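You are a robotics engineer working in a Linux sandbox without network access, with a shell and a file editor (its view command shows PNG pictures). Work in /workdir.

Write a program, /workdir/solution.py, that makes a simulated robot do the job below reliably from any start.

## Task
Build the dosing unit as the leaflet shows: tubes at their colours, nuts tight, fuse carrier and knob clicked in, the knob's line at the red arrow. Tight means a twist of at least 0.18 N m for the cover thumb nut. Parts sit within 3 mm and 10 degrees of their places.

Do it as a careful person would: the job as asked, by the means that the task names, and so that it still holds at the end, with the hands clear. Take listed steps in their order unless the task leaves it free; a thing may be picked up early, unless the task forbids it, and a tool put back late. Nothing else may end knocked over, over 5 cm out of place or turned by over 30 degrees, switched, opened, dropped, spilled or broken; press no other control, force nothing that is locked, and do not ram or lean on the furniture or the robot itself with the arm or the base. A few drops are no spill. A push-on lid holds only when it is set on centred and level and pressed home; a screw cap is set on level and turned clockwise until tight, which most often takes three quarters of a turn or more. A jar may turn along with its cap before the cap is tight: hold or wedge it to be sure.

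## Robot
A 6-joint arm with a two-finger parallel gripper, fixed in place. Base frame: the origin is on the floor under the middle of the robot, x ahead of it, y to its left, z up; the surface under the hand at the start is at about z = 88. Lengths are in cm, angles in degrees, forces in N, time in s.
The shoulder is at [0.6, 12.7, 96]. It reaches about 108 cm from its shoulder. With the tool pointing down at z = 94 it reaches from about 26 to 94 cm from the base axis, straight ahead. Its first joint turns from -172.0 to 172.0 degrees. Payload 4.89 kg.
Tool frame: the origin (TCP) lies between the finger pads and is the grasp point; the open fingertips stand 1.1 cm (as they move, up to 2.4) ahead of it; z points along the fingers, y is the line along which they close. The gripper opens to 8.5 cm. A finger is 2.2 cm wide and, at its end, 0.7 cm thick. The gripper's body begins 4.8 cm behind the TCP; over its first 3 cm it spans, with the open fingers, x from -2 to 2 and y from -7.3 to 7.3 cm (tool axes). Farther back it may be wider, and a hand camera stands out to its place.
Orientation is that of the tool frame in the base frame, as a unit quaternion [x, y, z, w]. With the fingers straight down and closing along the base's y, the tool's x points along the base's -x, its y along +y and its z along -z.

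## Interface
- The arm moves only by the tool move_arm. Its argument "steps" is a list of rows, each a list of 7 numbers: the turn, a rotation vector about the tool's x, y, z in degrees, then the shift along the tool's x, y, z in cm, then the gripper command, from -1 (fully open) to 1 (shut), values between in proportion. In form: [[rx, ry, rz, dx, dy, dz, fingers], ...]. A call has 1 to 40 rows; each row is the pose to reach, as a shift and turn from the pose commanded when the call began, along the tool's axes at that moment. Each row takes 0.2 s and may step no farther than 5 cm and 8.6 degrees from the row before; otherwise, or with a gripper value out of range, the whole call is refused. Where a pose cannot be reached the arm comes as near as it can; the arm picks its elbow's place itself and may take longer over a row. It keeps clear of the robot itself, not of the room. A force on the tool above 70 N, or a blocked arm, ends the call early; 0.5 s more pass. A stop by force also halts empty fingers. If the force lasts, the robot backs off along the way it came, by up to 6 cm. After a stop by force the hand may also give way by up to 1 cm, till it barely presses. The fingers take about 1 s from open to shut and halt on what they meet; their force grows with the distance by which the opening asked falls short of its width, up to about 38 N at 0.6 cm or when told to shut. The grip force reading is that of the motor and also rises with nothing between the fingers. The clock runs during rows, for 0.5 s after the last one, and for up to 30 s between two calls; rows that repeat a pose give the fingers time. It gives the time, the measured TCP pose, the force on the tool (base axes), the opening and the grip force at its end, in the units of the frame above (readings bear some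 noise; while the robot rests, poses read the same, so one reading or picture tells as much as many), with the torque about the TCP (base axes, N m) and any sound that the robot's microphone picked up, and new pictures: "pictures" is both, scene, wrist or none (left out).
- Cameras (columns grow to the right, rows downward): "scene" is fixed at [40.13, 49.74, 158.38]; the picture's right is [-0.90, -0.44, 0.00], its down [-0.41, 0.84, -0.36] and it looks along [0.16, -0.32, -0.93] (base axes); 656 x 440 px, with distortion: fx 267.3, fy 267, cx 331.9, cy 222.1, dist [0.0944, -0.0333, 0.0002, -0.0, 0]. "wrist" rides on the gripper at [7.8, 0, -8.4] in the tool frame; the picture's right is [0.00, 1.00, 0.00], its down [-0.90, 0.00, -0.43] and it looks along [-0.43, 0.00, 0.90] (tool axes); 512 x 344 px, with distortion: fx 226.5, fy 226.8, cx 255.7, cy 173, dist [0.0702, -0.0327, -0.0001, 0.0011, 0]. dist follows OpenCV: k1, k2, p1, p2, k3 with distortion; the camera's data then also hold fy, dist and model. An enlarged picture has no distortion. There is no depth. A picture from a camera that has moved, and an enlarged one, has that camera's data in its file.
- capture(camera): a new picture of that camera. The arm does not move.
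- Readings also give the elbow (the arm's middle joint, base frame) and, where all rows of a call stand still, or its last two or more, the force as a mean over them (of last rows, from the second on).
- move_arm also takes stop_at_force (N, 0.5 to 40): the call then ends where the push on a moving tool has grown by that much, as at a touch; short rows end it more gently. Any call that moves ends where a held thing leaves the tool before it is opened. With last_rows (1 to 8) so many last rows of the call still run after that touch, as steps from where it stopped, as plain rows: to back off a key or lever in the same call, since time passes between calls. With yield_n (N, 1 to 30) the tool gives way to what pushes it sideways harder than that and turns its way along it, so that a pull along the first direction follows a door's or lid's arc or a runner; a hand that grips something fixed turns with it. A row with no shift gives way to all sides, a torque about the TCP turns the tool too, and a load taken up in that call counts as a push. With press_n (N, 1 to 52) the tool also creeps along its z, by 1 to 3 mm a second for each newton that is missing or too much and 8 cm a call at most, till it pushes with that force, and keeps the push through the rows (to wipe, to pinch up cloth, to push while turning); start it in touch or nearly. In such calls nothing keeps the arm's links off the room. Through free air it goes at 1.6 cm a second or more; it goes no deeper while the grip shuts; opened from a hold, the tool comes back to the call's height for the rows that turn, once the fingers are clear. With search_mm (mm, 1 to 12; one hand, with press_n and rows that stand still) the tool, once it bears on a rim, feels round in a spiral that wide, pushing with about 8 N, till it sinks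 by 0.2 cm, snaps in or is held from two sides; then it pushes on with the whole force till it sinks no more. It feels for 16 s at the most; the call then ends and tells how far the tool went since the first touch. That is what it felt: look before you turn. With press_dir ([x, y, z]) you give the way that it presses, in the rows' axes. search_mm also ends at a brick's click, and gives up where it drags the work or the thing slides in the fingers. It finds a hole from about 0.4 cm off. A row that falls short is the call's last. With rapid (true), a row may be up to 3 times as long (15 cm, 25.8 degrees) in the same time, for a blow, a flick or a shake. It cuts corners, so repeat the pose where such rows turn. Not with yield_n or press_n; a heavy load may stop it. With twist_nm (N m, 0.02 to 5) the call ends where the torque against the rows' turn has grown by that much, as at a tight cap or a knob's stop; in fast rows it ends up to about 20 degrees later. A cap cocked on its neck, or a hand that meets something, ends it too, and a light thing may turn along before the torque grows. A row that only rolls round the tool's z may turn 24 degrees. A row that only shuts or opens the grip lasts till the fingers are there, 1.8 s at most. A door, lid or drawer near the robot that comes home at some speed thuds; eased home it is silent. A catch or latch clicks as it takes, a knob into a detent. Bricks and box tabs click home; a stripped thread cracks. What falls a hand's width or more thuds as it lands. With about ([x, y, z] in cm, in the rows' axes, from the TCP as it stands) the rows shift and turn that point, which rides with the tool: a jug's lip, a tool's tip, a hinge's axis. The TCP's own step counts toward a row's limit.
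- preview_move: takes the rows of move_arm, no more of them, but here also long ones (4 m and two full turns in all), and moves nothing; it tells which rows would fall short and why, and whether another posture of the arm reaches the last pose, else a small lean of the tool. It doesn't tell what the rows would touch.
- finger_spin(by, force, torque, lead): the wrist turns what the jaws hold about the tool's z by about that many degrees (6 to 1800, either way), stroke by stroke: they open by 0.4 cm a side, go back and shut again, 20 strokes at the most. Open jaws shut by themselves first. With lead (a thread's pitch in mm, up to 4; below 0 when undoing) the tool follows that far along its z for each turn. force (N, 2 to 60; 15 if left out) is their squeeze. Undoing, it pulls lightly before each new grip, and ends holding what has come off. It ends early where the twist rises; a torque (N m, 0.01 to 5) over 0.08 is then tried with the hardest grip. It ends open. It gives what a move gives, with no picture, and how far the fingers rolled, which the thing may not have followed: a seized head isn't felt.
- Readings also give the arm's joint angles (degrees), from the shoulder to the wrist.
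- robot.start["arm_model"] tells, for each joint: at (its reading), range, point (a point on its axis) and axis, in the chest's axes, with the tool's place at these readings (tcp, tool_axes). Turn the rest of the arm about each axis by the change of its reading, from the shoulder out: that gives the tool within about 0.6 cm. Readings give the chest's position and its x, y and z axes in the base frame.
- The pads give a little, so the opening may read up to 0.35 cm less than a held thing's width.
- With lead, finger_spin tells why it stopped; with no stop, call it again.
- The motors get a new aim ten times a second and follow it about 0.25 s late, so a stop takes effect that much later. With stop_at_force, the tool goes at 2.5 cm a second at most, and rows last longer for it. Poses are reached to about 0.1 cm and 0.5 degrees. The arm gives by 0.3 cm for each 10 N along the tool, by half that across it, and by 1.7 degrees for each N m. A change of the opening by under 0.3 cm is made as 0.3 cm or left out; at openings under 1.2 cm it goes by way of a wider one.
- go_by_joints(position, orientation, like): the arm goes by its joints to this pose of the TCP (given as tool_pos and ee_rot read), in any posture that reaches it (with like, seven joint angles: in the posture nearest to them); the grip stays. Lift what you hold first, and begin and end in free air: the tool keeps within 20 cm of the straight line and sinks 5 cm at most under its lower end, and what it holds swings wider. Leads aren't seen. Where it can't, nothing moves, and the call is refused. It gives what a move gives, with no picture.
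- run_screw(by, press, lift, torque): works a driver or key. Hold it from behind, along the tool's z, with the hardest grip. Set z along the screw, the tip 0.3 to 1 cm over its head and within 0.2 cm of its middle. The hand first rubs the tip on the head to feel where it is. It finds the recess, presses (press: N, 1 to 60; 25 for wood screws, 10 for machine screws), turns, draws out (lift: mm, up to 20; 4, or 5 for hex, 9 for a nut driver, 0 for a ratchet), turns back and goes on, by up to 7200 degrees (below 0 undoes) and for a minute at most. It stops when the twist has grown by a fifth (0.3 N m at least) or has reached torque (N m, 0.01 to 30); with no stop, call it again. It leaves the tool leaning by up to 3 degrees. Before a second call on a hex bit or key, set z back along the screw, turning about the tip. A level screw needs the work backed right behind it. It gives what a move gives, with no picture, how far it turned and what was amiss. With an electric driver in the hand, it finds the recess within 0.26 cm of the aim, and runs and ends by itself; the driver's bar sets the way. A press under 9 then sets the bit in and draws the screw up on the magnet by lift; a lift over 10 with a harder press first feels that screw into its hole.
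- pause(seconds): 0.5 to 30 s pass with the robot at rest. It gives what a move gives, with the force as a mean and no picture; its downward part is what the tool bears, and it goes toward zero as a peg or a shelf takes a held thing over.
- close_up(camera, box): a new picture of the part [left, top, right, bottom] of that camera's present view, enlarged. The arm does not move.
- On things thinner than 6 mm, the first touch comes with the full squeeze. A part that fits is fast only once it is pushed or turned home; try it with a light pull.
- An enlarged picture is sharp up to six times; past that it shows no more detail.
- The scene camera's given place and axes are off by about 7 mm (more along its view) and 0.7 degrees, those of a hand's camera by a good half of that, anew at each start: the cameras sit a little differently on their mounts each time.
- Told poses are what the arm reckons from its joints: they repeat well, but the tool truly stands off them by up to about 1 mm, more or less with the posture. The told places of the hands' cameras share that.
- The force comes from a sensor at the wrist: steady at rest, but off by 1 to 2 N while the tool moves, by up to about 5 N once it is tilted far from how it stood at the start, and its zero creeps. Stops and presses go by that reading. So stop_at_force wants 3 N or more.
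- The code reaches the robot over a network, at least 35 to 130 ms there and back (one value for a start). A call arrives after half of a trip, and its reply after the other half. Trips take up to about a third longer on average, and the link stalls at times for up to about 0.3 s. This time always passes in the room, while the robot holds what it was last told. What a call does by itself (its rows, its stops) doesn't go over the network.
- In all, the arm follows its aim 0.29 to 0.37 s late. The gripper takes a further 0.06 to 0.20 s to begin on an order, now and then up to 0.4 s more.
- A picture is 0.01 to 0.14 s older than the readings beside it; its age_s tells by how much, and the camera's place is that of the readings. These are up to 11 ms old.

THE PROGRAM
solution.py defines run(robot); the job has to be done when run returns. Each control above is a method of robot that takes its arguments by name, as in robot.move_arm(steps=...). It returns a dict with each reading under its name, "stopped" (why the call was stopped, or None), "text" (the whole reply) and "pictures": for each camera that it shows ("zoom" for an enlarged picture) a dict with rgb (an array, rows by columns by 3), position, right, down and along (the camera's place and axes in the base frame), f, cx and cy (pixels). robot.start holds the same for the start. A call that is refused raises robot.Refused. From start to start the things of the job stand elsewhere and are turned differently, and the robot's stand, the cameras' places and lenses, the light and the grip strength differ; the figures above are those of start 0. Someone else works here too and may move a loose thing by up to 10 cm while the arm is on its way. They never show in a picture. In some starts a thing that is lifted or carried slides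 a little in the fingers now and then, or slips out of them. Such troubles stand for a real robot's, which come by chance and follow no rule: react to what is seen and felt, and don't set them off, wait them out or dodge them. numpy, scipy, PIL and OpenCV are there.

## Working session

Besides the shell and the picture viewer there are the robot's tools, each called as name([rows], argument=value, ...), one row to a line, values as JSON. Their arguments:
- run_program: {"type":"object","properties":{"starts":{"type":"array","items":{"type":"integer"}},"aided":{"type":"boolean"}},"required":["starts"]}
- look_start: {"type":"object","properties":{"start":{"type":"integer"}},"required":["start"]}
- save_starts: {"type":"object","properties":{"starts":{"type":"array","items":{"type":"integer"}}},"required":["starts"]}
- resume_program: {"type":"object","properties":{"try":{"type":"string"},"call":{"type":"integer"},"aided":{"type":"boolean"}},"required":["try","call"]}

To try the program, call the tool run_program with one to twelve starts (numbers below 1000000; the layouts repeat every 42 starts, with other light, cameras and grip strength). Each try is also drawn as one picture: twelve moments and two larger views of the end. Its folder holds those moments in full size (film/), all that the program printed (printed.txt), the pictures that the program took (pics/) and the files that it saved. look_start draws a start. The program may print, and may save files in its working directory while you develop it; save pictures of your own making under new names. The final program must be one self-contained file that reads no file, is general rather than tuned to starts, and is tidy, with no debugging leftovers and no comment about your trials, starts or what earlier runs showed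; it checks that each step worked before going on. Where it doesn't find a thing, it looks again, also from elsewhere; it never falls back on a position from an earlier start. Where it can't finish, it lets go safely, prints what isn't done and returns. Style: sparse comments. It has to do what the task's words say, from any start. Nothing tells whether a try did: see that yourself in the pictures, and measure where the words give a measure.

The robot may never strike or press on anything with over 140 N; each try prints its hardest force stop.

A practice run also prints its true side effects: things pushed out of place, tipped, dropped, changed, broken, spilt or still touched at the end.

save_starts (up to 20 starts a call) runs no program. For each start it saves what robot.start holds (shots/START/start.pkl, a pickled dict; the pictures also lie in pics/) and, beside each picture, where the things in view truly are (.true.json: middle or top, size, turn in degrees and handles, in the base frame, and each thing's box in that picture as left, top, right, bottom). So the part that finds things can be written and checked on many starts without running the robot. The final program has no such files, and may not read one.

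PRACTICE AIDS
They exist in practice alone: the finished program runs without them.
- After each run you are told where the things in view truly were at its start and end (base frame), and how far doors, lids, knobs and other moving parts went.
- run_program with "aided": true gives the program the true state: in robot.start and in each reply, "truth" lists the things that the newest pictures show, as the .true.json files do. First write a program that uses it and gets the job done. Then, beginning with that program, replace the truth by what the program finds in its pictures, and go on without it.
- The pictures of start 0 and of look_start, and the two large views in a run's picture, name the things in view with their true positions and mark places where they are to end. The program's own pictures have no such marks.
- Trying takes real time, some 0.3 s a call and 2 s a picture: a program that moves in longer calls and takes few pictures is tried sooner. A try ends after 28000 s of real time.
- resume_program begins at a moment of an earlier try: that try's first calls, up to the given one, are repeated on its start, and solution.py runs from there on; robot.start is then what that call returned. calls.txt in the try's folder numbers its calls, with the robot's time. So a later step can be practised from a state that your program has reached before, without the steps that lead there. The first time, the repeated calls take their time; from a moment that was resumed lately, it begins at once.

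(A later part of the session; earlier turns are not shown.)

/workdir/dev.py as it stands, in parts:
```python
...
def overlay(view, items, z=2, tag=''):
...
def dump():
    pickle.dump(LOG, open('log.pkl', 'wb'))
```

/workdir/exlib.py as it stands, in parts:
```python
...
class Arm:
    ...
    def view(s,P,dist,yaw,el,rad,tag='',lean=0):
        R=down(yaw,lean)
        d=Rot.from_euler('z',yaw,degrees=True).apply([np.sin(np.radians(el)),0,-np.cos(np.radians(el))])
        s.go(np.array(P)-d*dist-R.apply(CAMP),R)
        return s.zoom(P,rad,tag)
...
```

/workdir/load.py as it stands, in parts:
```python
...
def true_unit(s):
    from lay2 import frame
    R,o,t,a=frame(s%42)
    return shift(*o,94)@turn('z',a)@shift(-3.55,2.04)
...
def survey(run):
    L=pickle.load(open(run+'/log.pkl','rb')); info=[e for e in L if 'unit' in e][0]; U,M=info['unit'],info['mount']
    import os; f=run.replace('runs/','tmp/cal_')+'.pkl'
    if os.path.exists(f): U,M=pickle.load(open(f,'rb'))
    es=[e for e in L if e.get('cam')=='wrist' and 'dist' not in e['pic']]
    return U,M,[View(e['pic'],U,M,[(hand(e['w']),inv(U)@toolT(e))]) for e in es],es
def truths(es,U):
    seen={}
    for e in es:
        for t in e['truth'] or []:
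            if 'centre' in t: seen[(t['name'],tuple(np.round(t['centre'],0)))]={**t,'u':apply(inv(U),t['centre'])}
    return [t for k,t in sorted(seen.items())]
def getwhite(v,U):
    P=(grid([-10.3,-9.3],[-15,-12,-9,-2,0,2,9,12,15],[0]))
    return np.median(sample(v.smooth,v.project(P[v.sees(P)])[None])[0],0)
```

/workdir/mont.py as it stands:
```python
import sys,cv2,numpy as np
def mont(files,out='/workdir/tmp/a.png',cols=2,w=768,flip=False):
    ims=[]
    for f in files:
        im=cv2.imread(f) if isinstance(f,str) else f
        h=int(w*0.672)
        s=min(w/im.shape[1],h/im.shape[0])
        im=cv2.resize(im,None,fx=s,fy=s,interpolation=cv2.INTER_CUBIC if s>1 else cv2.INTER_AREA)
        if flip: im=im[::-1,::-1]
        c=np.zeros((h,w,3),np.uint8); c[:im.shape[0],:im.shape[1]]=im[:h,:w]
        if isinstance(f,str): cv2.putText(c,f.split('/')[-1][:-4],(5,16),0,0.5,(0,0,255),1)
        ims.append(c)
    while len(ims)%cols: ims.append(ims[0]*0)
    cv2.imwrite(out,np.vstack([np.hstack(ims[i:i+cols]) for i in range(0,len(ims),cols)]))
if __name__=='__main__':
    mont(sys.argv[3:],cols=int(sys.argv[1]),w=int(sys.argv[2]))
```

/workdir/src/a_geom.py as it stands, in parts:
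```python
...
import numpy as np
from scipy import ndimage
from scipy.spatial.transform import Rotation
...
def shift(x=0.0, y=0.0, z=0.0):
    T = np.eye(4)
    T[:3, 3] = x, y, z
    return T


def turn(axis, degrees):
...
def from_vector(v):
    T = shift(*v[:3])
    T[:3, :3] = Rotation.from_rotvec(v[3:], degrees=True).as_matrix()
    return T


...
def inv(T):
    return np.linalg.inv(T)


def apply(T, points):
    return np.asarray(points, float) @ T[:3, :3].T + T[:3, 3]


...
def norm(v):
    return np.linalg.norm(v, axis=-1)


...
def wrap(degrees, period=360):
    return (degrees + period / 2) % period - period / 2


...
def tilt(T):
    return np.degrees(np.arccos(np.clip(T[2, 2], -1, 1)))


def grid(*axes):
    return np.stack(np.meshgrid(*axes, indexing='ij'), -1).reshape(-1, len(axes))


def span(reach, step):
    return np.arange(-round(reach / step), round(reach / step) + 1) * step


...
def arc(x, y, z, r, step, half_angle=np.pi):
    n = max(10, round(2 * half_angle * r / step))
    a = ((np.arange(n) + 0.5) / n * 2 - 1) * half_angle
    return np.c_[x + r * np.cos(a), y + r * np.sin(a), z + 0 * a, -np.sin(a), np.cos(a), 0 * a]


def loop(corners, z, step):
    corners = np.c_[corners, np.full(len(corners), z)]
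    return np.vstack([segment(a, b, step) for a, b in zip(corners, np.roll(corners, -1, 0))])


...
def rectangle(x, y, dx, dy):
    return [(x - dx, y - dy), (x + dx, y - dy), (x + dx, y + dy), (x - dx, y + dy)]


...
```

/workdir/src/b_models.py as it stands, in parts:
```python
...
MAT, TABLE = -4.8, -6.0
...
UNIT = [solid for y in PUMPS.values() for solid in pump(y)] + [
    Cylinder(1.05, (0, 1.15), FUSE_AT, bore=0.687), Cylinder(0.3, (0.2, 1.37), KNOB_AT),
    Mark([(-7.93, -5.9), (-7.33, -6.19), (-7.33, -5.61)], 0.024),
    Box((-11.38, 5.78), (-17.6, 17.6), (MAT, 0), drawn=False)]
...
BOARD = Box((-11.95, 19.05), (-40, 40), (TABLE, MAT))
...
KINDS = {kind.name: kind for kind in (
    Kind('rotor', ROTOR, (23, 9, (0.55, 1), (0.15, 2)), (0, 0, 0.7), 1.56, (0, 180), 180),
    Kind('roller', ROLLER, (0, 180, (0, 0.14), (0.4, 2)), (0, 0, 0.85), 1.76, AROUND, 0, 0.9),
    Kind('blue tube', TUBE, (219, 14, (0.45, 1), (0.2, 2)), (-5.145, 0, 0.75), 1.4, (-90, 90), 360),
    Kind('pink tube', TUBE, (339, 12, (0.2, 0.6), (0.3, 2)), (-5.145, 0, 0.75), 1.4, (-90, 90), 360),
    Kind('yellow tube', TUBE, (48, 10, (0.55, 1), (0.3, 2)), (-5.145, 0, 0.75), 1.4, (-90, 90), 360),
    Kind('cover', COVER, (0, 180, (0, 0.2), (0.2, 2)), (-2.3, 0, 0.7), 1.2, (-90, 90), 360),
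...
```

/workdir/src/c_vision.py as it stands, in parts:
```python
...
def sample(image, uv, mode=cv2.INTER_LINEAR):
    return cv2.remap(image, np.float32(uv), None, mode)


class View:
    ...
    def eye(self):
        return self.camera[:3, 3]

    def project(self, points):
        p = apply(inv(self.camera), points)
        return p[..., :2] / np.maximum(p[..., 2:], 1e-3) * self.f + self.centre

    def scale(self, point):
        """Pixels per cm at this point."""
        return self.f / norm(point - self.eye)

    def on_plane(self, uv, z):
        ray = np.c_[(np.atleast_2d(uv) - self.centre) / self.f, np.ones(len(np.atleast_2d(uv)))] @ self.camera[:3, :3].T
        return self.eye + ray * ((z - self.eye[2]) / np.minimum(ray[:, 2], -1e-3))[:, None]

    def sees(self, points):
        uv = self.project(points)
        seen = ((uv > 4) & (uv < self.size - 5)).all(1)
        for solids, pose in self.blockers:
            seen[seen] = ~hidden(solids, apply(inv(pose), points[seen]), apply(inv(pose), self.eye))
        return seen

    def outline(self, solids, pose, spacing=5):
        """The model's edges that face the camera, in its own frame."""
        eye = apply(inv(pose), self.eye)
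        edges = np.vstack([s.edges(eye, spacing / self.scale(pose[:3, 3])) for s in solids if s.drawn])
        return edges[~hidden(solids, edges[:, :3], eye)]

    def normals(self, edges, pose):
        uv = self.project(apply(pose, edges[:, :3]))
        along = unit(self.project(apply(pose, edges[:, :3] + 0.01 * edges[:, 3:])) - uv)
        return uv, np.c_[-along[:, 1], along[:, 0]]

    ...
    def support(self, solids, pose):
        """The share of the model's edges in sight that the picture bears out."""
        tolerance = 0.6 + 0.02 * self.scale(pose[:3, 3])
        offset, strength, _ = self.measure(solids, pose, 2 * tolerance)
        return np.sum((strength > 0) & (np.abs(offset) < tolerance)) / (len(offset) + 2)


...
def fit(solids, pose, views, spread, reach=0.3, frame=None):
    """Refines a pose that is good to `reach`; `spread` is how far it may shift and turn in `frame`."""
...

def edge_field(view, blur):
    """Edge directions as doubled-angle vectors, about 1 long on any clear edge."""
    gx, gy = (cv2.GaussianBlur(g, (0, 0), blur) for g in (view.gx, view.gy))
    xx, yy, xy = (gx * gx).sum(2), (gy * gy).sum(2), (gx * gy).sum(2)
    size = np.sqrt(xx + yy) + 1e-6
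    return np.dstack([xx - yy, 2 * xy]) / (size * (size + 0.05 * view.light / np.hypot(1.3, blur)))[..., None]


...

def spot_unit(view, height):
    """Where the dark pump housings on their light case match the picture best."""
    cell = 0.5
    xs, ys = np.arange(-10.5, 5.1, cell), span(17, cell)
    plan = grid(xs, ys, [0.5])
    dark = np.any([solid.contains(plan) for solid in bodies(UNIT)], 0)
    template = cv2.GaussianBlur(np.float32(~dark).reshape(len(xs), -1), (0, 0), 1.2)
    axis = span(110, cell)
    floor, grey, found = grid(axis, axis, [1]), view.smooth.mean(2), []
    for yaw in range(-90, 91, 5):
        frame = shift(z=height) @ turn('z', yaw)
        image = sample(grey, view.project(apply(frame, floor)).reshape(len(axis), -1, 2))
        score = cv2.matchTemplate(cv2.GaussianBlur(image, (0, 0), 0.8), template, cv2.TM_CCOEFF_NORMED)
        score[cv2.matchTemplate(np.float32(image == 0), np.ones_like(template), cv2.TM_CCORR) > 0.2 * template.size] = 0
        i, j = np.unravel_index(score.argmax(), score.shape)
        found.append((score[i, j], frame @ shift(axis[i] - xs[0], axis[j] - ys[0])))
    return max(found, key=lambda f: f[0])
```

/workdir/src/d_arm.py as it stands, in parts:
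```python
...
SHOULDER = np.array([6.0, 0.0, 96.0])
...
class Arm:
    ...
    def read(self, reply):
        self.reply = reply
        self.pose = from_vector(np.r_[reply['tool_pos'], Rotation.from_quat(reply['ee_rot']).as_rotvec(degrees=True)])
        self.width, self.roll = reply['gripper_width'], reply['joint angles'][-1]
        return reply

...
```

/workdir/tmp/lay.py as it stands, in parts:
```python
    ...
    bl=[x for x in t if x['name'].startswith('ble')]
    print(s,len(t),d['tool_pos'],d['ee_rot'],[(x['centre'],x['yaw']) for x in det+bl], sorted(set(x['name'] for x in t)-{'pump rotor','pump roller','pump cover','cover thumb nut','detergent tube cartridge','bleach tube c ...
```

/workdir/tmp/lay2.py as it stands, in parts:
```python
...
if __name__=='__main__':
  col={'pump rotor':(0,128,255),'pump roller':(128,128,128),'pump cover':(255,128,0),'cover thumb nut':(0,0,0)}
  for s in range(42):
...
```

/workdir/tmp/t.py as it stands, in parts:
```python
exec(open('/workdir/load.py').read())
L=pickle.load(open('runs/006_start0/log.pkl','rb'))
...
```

View /workdir/tmp/a.png

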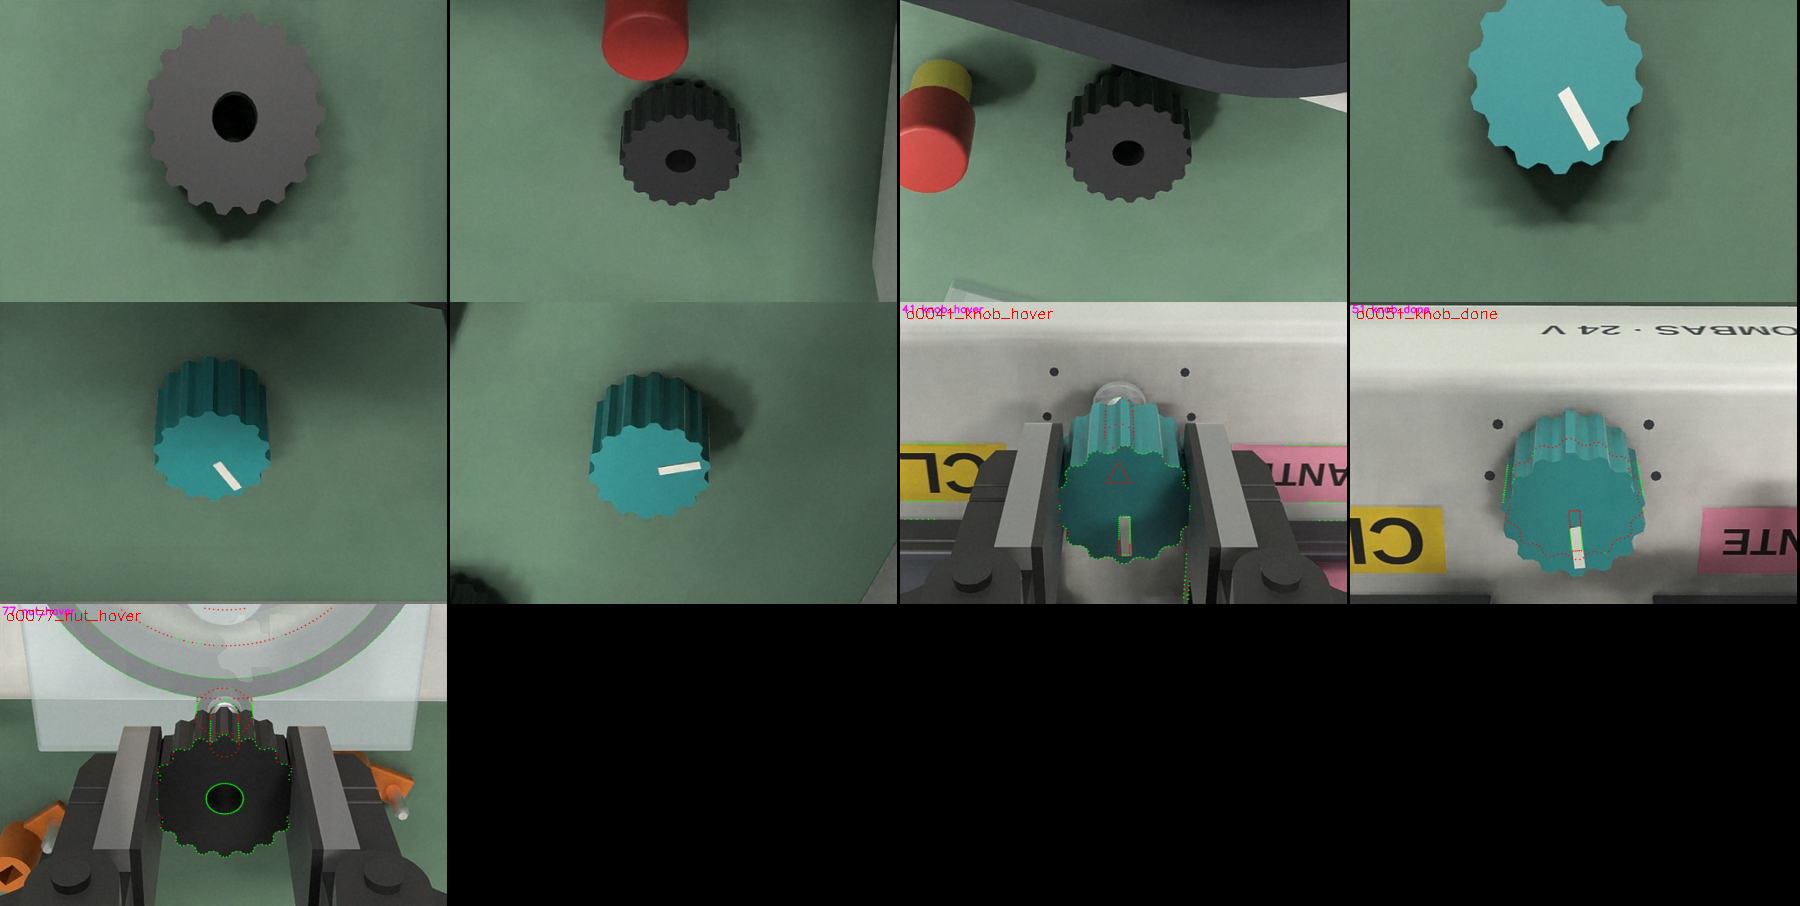

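```bash
cd /workdir && sed -i 's/KNOB = .*/KNOB = [Knurl(1.25, 1.138, 14, (0, 1.8), phase=-3), Mark(rectangle(0.624, 0, 0.431, 0.097), 1.8)]/' src/b_models.py && python3 - <<'E'
p='src/c_vision.py'; s=open(p).read()
i=s.index('def edge_field'); j=s.index('def spot_unit')
s=s[:i]+'''def edge_field(image, blur):
    """Edge directions as doubled-angle vectors, about 1 long on any clear edge."""
    image = cv2.GaussianBlur(image, (0, 0), blur)
    gx, gy = cv2.Sobel(image, -1, 1, 0) / 8, cv2.Sobel(image, -1, 0, 1) / 8
    xx, yy, xy = (gx * gx).sum(2), (gy * gy).sum(2), (gx * gy).sum(2)
    size, faint = np.sqrt(xx + yy) + 1e-6, 0.05 * (image.mean(2) + 40) / np.hypot(1.3, blur)
    return np.float32(np.dstack([xx - yy, 2 * xy]) / (size * (size + faint))[..., None])


def doubled(normals):
    return np.c_[normals[:, 0] ** 2 - normals[:, 1] ** 2, 2 * normals[:, 0] * normals[:, 1]]


def scan(solids, poses, view, reach, step=0.15, axes=np.eye(3)[:2]):
    """These poses, each at its best shift along the axes, with their scores, best first."""
    field = edge_field(view.smooth, 0.5 * step * view.scale(poses[0][:3, 3]))
    shifts, found = grid(*[span(reach, step)] * len(axes)) @ axes, []
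    for pose in poses:
        edges = view.outline(solids, pose, max(3, 0.35 * view.scale(pose[:3, 3])))
        count = len(edges)
        edges = edges[view.sees(apply(pose, edges[:, :3]))]
        if len(edges) > 8:
            values = sample(field, view.project(apply(pose, edges[:, :3]) + shifts[:, None]))
            score = (values * doubled(view.normals(edges, pose)[1])).sum((1, 2)) / (max(len(edges), count / 2) + 5)
            found.append((score.max(), shift(*shifts[score.argmax()]) @ pose))
    return sorted(found, key=lambda f: -f[0])


def peaks(score, least, apart):
    found = np.argwhere((score > least) & (score == ndimage.maximum_filter(score, apart)))
    return found[np.argsort(-score[tuple(found.T)])]


def spot_outlines(view, outlines, z, least, cell=0.15):
    """Places on a level plane where one of these flat outlines shows."""
    axis = span(36, cell)
    plane = (grid(axis, axis, [z]) + [*view.eye[:2], 0]).reshape(len(axis), -1, 3)
    uv = view.project(plane)
    inside = ndimage.minimum_filter(((uv > 0) & (uv < view.size - 1)).all(2), 7)
    window = ndimage.find_objects(np.uint8(inside))[0]
    field, best = edge_field(sample(view.smooth, uv[window]), 1.0) * inside[window][..., None], 0
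    for edges in outlines:
        cells = np.int32(np.round(edges[:, :2] / cell))
        half = np.abs(cells).max()
        kernel = np.zeros((2 * half + 1, 2 * half + 1, 2), np.float32)
        np.add.at(kernel, tuple(cells.T + half), doubled(edges[:, 3:5] * [1, -1]) / len(edges))
        best = np.maximum(best, sum(cv2.filter2D(field[..., k], -1, kernel[..., k], borderType=cv2.BORDER_CONSTANT)
                                    for k in (0, 1)))
    return [plane[window][i, j] for i, j in peaks(best, least, 2 * half)[:10]]


def tinted(image, colour):
    """Which pixels of a white-balanced image have this colour."""
    hue, saturation, value = cv2.split(cv2.cvtColor(image, cv2.COLOR_RGB2HSV))
    middle, tolerance, (s0, s1), (v0, v1) = colour
    return (np.abs(wrap(hue - middle)) <= tolerance) & (s0 <= saturation) & (saturation <= s1) & (v0 <= value) & (value <= v1)


'''+s[j:]
open(p,'w').write(s)
E
cat > src/e_bench.py <<'E'
# ---------------------------------------------------------------- finding the loose parts


class Part:
    def __init__(self, kind, pose, support=1.0):
        self.kind, self.pose, self.support = kind, pose, support

    @property
    def at(self):
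        return apply(self.pose, self.kind.anchor)

    @property
    def model(self):
        return self.kind.solids, self.pose


def ground(points):
    on_board = ((points[..., :2] > BOARD.lo[:2]) & (points[..., :2] < BOARD.hi[:2])).all(-1)
    return np.where(on_board, MAT, TABLE)


def restings(kind, pose):
    """How a part may rest here: level, or tipped over the board's edge."""
    feet = apply(pose, kind.sparse[kind.sparse[:, 2] < 0.6])
    floor = ground(feet)
    if np.ptp(floor) == 0:
        return [shift(z=floor[0] - pose[2, 3]) @ pose]
    poses, low = [shift(z=z - pose[2, 3]) @ pose for z in (MAT, TABLE)], feet[floor == TABLE].mean(0)
    rows = np.c_[feet[:, :2] - pose[:2, 3], np.ones(len(feet))]
    for share in (0, 0.5):
        a, b, z = linprog([*(share * (low - pose[:3, 3])[:2]), 1], -rows, -floor, bounds=(None, None)).x
        if 0.02 < np.hypot(a, b) < 0.5:
            slope = from_vector(np.r_[pose[:2, 3], z, np.degrees([b, -a, 0])])
            poses.append(slope @ shift(*-pose[:3, 3]) @ pose)
    return poses


class Finder:
    def __init__(self, white):
        self.white = white

    def leads(self, kind, view):
        """Pixels where a part of this kind may be."""
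        if kind.name == 'cover':
            plate = np.c_[rectangle(0, 0, 4.7, 4.2), np.zeros(4)]
            outlines = [loop(size * apply(turn('z', yaw), plate)[:, :2], 0, 0.2)
                        for yaw in range(0, 180, 4) for size in (0.955, 1)]
            return [view.project(p) for p in spot_outlines(view, outlines, MAT + 0.3, 0.2)]
        if kind.name in ('roller', 'nut'):
            rim = arc(0, 0, 0, kind.width / 2, 0.1)
            found = spot_outlines(view, [rim], MAT + kind.height, 0.27)
            return [view.project(p) for p in found if self.tint(kind, view, p) > 0.5]
        count, _, stats, middles = cv2.connectedComponentsWithStats(np.uint8(tinted(view.smooth / self.white, kind.colour)))
        return [middles[k] for k in range(1, count)
                if stats[k, cv2.CC_STAT_AREA] > 0.7 * view.scale(view.on_plane(middles[k], MAT)[0]) ** 2]

    def tint(self, kind, view, point):
        ring = view.project(point) + arc(0, 0, 0, 0.55 * view.scale(point), 1)[:, :2]
        return tinted(sample(view.smooth, ring[None]) / self.white, kind.colour).mean()

    def examine(self, kind, view, pixel):
        """The part of this kind that best explains the picture near this pixel."""
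        middle = np.array([0.7, 0, 0.3]) if kind.name == 'cover' else kind.anchor
        found = []
        if kind.size > 4:
            at = view.on_plane(pixel, MAT + middle[2])[0]
            at = view.on_plane(pixel, ground(at) + middle[2])[0]
            if not view.sees(at[None])[0]:
                return None
            poses = [shift(*at) @ turn('z', yaw) @ shift(*-middle) for yaw in range(0, 360, 5)]
            starts = []
            for score, pose in scan(kind.solids, poses, view, 1.2, 0.3):
                if len(starts) < 4 and all(pose[:3, 0] @ other[:3, 0] < 0.8 for other in starts):
                    starts.append(pose)
            for pose in starts:
                rests = []
                for rest in restings(kind, pose):
                    seen = view.on_plane(view.project(pose[:3, 3]), rest[2, 3])[0]
                    rests += [shift(*seen - rest[:3, 3]) @ rest @ turn('z', yaw) for yaw in (-3, 0, 3)]
                for score, rest in scan(kind.solids, rests, view, 0.6, 0.2)[:1]:
                    found.append((score, rest))
            found = [fit(kind.solids, pose, [view], [0.3, 0.3, 0.2, 2, 2, 3], 0.4) for _, pose in sorted(found, key=lambda f: -f[0])[:2]]
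        else:
            rests = [(np.eye(4), np.arange(0, kind.period or 1, 10 if kind.name == 'rotor' else 4)[:18 if kind.name == 'rotor' else 7])]
            if kind.side is not None:
                rests.append((kind.side, range(0, 360, 12)))
            for floor, (rest, yaws) in itertools.product((MAT, TABLE), rests):
                at = view.on_plane(pixel, floor + apply(rest, middle)[2])[0]
                if floor in ground(at + grid([-1, 1], [-1, 1], [0])) and view.sees(at[None])[0]:
                    poses = [shift(*at[:2], floor) @ turn('z', yaw) @ rest for yaw in yaws]
                    for _, pose in scan(kind.solids, poses, view, 0.9)[:1]:
                        pose = fit(kind.solids, pose, [view], [0.3, 0.3, 0.03, 0.1, 0.1, 10], frame=pose @ inv(rest))
                        if floor in ground(apply(pose, middle) + grid([-0.3, 0.3], [-0.3, 0.3], [0])):
                            found.append(pose)
        parts = [Part(kind, pose, view.support(kind.solids, pose)) for pose in found]
        return max((p for p in parts if self.tint(kind, view, p.at) > 0.5), key=lambda p: p.support, default=None)
E
sed -i 's/^from scipy import ndimage/from scipy import ndimage\nfrom scipy.optimize import linprog/' src/a_geom.py
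cat > tmp/det.py <<'E'
exec(open('/workdir/load.py').read())
cv2.setNumThreads(1)
NAMES={'rotor':'pump rotor','roller':'pump roller','blue tube':'detergent','pink tube':'softener','yellow tube':'bleach','cover':'pump cover','nut':'cover thumb'}
for run in sys.argv[1:]:
    U,M,V,es=survey(run); F=Finder(getwhite(V[0],U)); T=truths(es,U); out=[]; tm={}
    for i,v in enumerate(V[-27:]):
        if i%3==0: continue
        v.blockers.append((UNIT,np.eye(4)))
        for k in KINDS.values():
            t0=time.time(); L=F.leads(k,v); t1=time.time()
            for px in L:
                p=F.examine(k,v,px)
                if p: out.append((i,k.name,p.pose,p.support))
            tm[k.name]=tm.get(k.name,0)+np.array([len(L),t1-t0,time.time()-t1])
    print(run,{k:t.round(1).tolist() for k,t in tm.items()})
    pickle.dump(out,open(run.replace('runs/','tmp/det_')+'.pkl','wb'))
E
cat > tmp/det2.py <<'E'
exec(open('/workdir/load.py').read())
for run in sys.argv[1:]:
    out=pickle.load(open(run.replace('runs/','tmp/det_')+'.pkl','rb')); print(run)
    for k in KINDS.values():
        G=[]
        for i,n,p,s in sorted([o for o in out if o[1]==k.name],key=lambda o:-o[3]):
            a=apply(p,k.anchor if k.size<4 else (0,0,0))
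            for g in G:
                if norm(g[0]-a)<max(1.6,k.size/2): g[2].append(f'{s*100:.0f}'+'!'*int(norm(g[0]-a)>.4)); break
            else: G.append([a,tilt(p),[f'{s*100:.0f}']])
        print('  ',k.name,' '.join(f"({g[0][0]:.0f},{g[0][1]:.0f}{',t%.0f'%g[1] if g[1]>2 else ''}):{'/'.join(g[2])}" for g in G if int(g[2][0])>35))
E
export OMP_NUM_THREADS=1 OPENBLAS_NUM_THREADS=1; time (python3 tmp/det.py runs/011_start18 & python3 tmp/det.py runs/012_start39; wait); python3 tmp/det2.py runs/011_start18 runs/012_start39
```

```text
runs/012_start39 {'rotor': [9.0, 0.1, 1.7], 'roller': [45.0, 0.5, 5.0], 'blue tube': [4.0, 0.1, 1.7], 'pink tube': [3.0, 0.1, 1.9], 'yellow tube': [16.0, 0.1, 1.9], 'cover': [66.0, 7.2, 31.2], 'nut': [16.0, 0.5, 0.4], 'knob': [5.0, 0.1, 0.4], 'fuse': [3.0, 0.1, 0.4]}
runs/011_start18 {'rotor': [11.0, 0.1, 2.0], 'roller': [44.0, 0.5, 5.1], 'blue tube': [4.0, 0.1, 1.8], 'pink tube': [1.0, 0.1, 0.8], 'yellow tube': [11.0, 0.1, 3.8], 'cover': [67.0, 7.4, 36.9], 'nut': [18.0, 0.5, 0.7], 'knob': [6.0, 0.1, 0.5], 'fuse': [4.0, 0.1, 0.6]}
runs/011_start18
   rotor (10,10):78/68/55 (17,9):73/70/66/61 (10,-3):70/67
   roller (9,19):93/88 (1,23):93 (15,18):92/88 (6,26):91/88 (8,15):88/80 (-9,-33,t90):69/67 (-14,22,t90):63/56!/45!/41! (-12,-35,t90):63/55! (-9,-53,t90):61/29! (-15,-32,t90):59 (5,-55,t90):50/45 (13,-37,t90):48/48 (3,-37,t90):48 (-9,-35,t90):44/37! (-2,-52,t90):41/24! (22,-15):38
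   blue tube (14,33):91/90/86
   pink tube (-8,33):94
   yellow tube (3,33,t2):97/94
   cover (4,-33):89/86/80 (-12,-36,t14):86 (14,-33):74/38!/36! (-16,-28):44 (-16,28):40 (-16,17):40/15!
   nut (4,-23):88/83 (10,-23):86/76 (16,-23):74
   knob (13,-12):78/75/71/70
   fuse (-4,-35,t90):77/75/68/68
runs/012_start39
   rotor (10,16):71/63 (11,22):64/63 (9,-17):60
   roller (8,3):90/80 (4,25):90/88 (8,26):87/86 (13,7):86/86/84 (-8,21):83 (17,24):79 (-12,-28,t90):67 (-10,-31,t90):65/10!/6! (-12,-35,t90):54/33! (-9,-53,t90):52/30! (2,-34,t90):46 (5,-57,t90):42/38! (3,59,t90):36
   blue tube (15,33):84
   pink tube (-17,29,t8):69/57/52
   yellow tube (3,33):94
   cover (0,-35):88/83/74 (-14,-31,t8):81/74/35!/25! (14,-34):61 (-16,-12):42 (-8,18):42 (-3,36):39 (-17,28):39/32!/30!/23! (-16,36):38/7! (-16,19):37/20! (8,60):36
   nut (4,-23):73/73 (10,-23):69
   knob (13,-16):62/61/52
   fuse (-2,-23):85/82
real	1m2.133s
user	1m50.458s
sys	0m5.253s
```

```bash
cd /workdir && cat > tmp/det3.py <<'E'
exec(open('/workdir/load.py').read())
ims=[]
for arg in sys.argv[1:]:
    s,name,x,y=arg.split(','); run=glob.glob(f'runs/01[12]_start{s}')[0]
    out=pickle.load(open(run.replace('runs/','tmp/det_')+'.pkl','rb')); U,M,V,es=survey(run); V=V[-27:]
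    for i,n,p,su in sorted([o for o in out if o[1].startswith(name) and norm(o[2][:2,3]-[float(x),float(y)])<3],key=lambda o:-o[3])[:3]:
        v=V[i]; k=KINDS[n]; im=overlay(v,[(k.solids,p)],z=4); c=v.project(p[:3,3])*4; r=int(4*v.scale(p[:3,3])*(k.size+1.5))
        im=cv2.resize(cv2.getRectSubPix(im,(3*r,2*r),tuple(map(float,c))),(600,400)); cv2.putText(im,f'{arg} {su:.2f} t{tilt(p):.0f}',(5,25),0,.9,(255,0,255),2); ims.append(im)
mont(ims,cols=4,w=480)
E
python3 tmp/det3.py 39,pink,-17,29 39,cover,-14,-31 18,roller,-14,22 39,rotor,11,22 39,knob,13,-16
```

```text
(no output)
```

View /workdir/tmp/a.png

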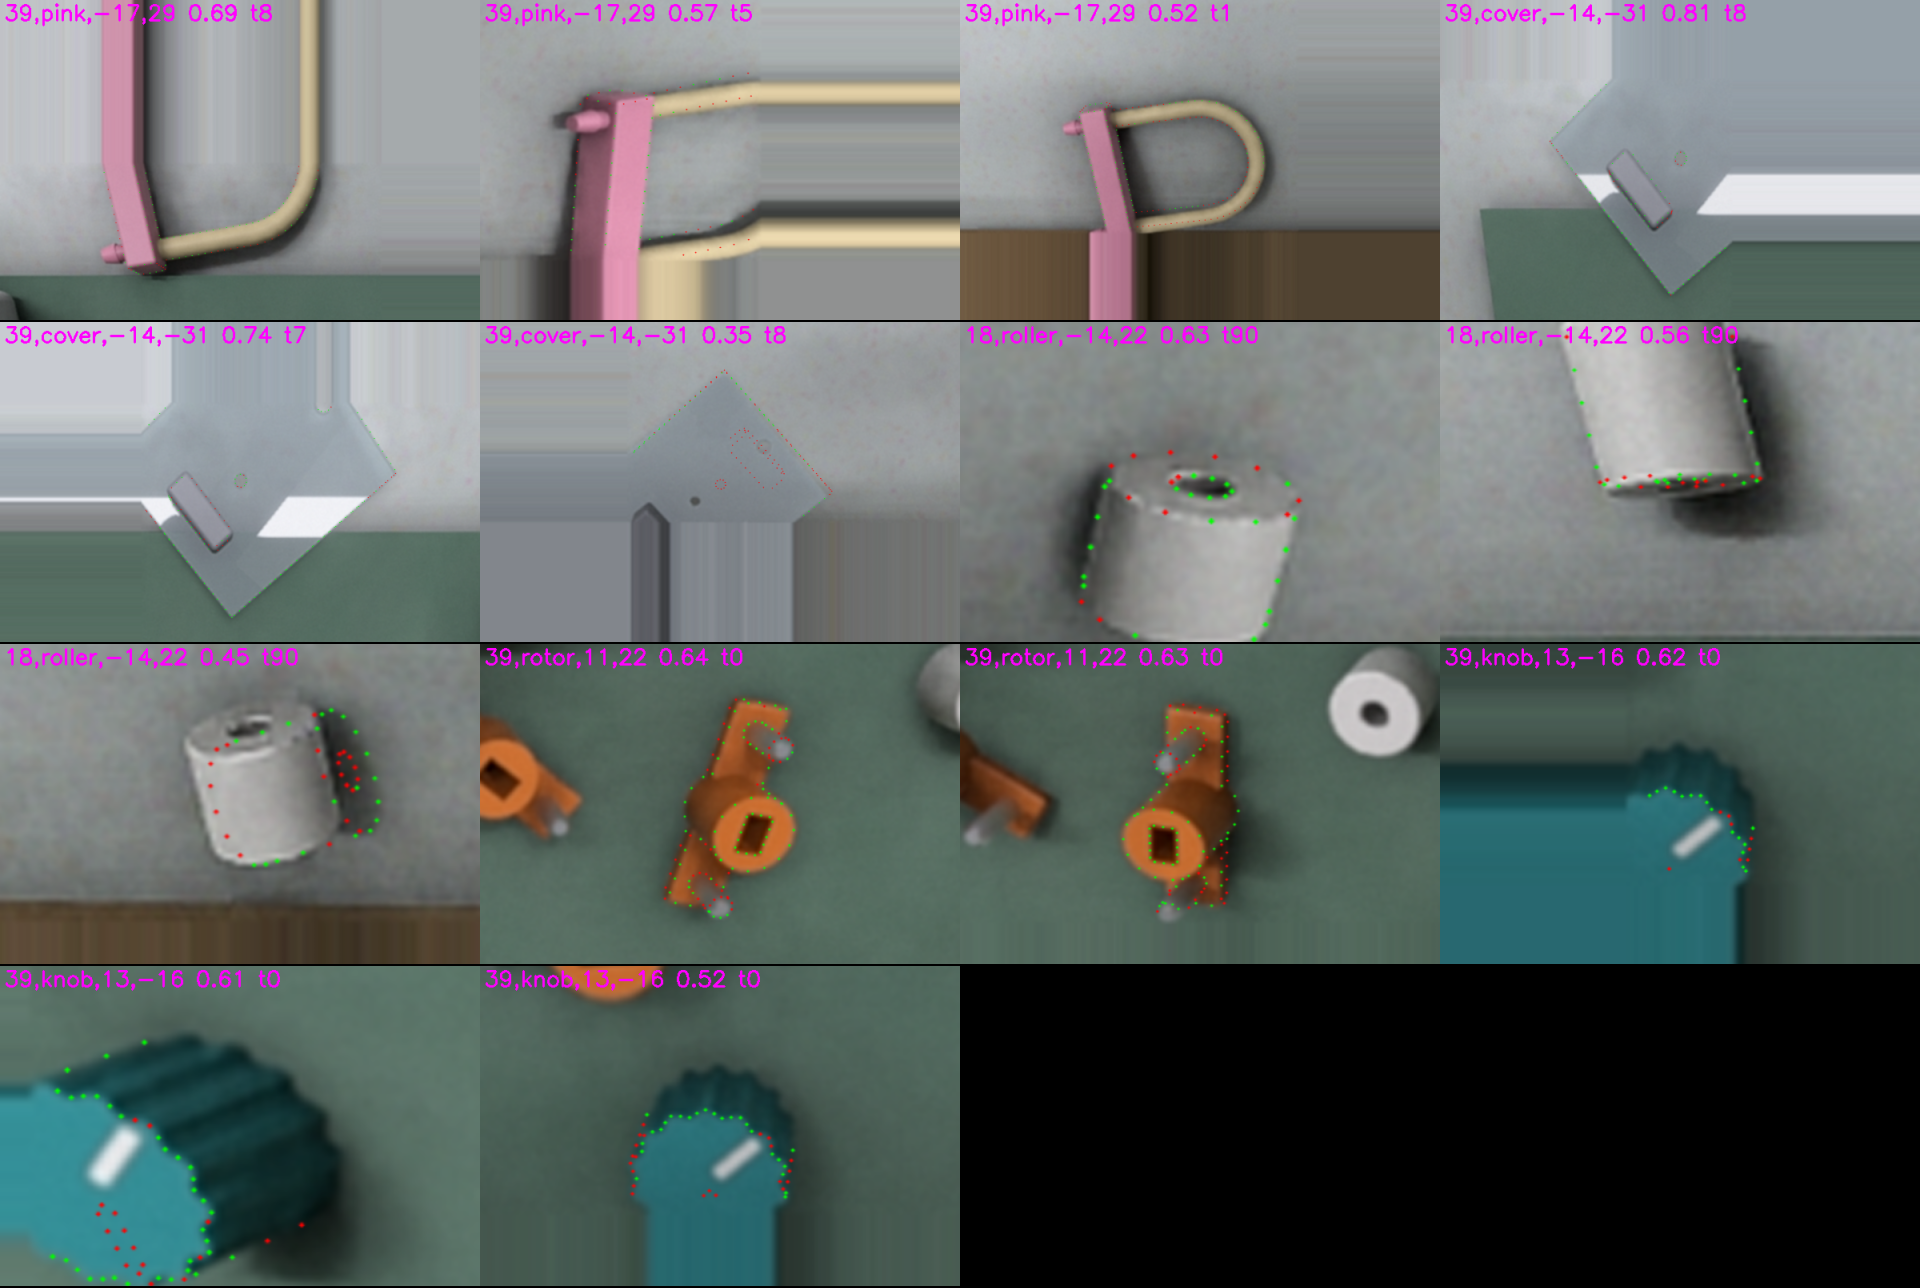

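```bash
cd /workdir && cat > tmp/t.py <<'E'
exec(open('/workdir/load.py').read())
ims=[]
for run in sorted(glob.glob('runs/01[12]_*')):
    U,M,V,es=survey(run)
    xs,ys=np.arange(3,-12,-.05),np.arange(15,-15,-.05); G=grid(xs,ys,[1])
    v=V[0]; ims.append(sample(v.rgb,v.project(G).reshape(len(xs),-1,2),cv2.INTER_CUBIC)[:,:,::-1])
cv2.imwrite('tmp/a.png',np.vstack([np.hstack(ims[i:i+3]) for i in range(0,12,3)]))
R=np.array([np.r_[apply(inv(true_unit(s)),SHOULDER)[:2]] for s in range(42)]); print(R.round().astype(int).tolist())
E
python3 tmp/t.py
```

```text
[[-62, -12], [-64, -16], [-64, 4], [-64, 4], [-62, -2], [-64, 4], [-59, 7], [-67, 3], [-69, -1], [-62, 3], [-64, -18], [-69, -6], [-69, 12], [-64, -8], [-69, 12], [-64, 9], [-62, 8], [-62, -2], [-64, 12], [-67, 3], [-64, 2], [-69, 7], [-62, -2], [-64, 14], [-57, -2], [-59, 22], [-62, 18], [-67, 18], [-64, 4], [-62, 8], [-69, 7], [-64, 2], [-69, 9], [-62, -12], [-69, 14], [-64, -8], [-69, 4], [-64, 12], [-64, -6], [-72, 8], [-64, 7], [-69, -1]]
```

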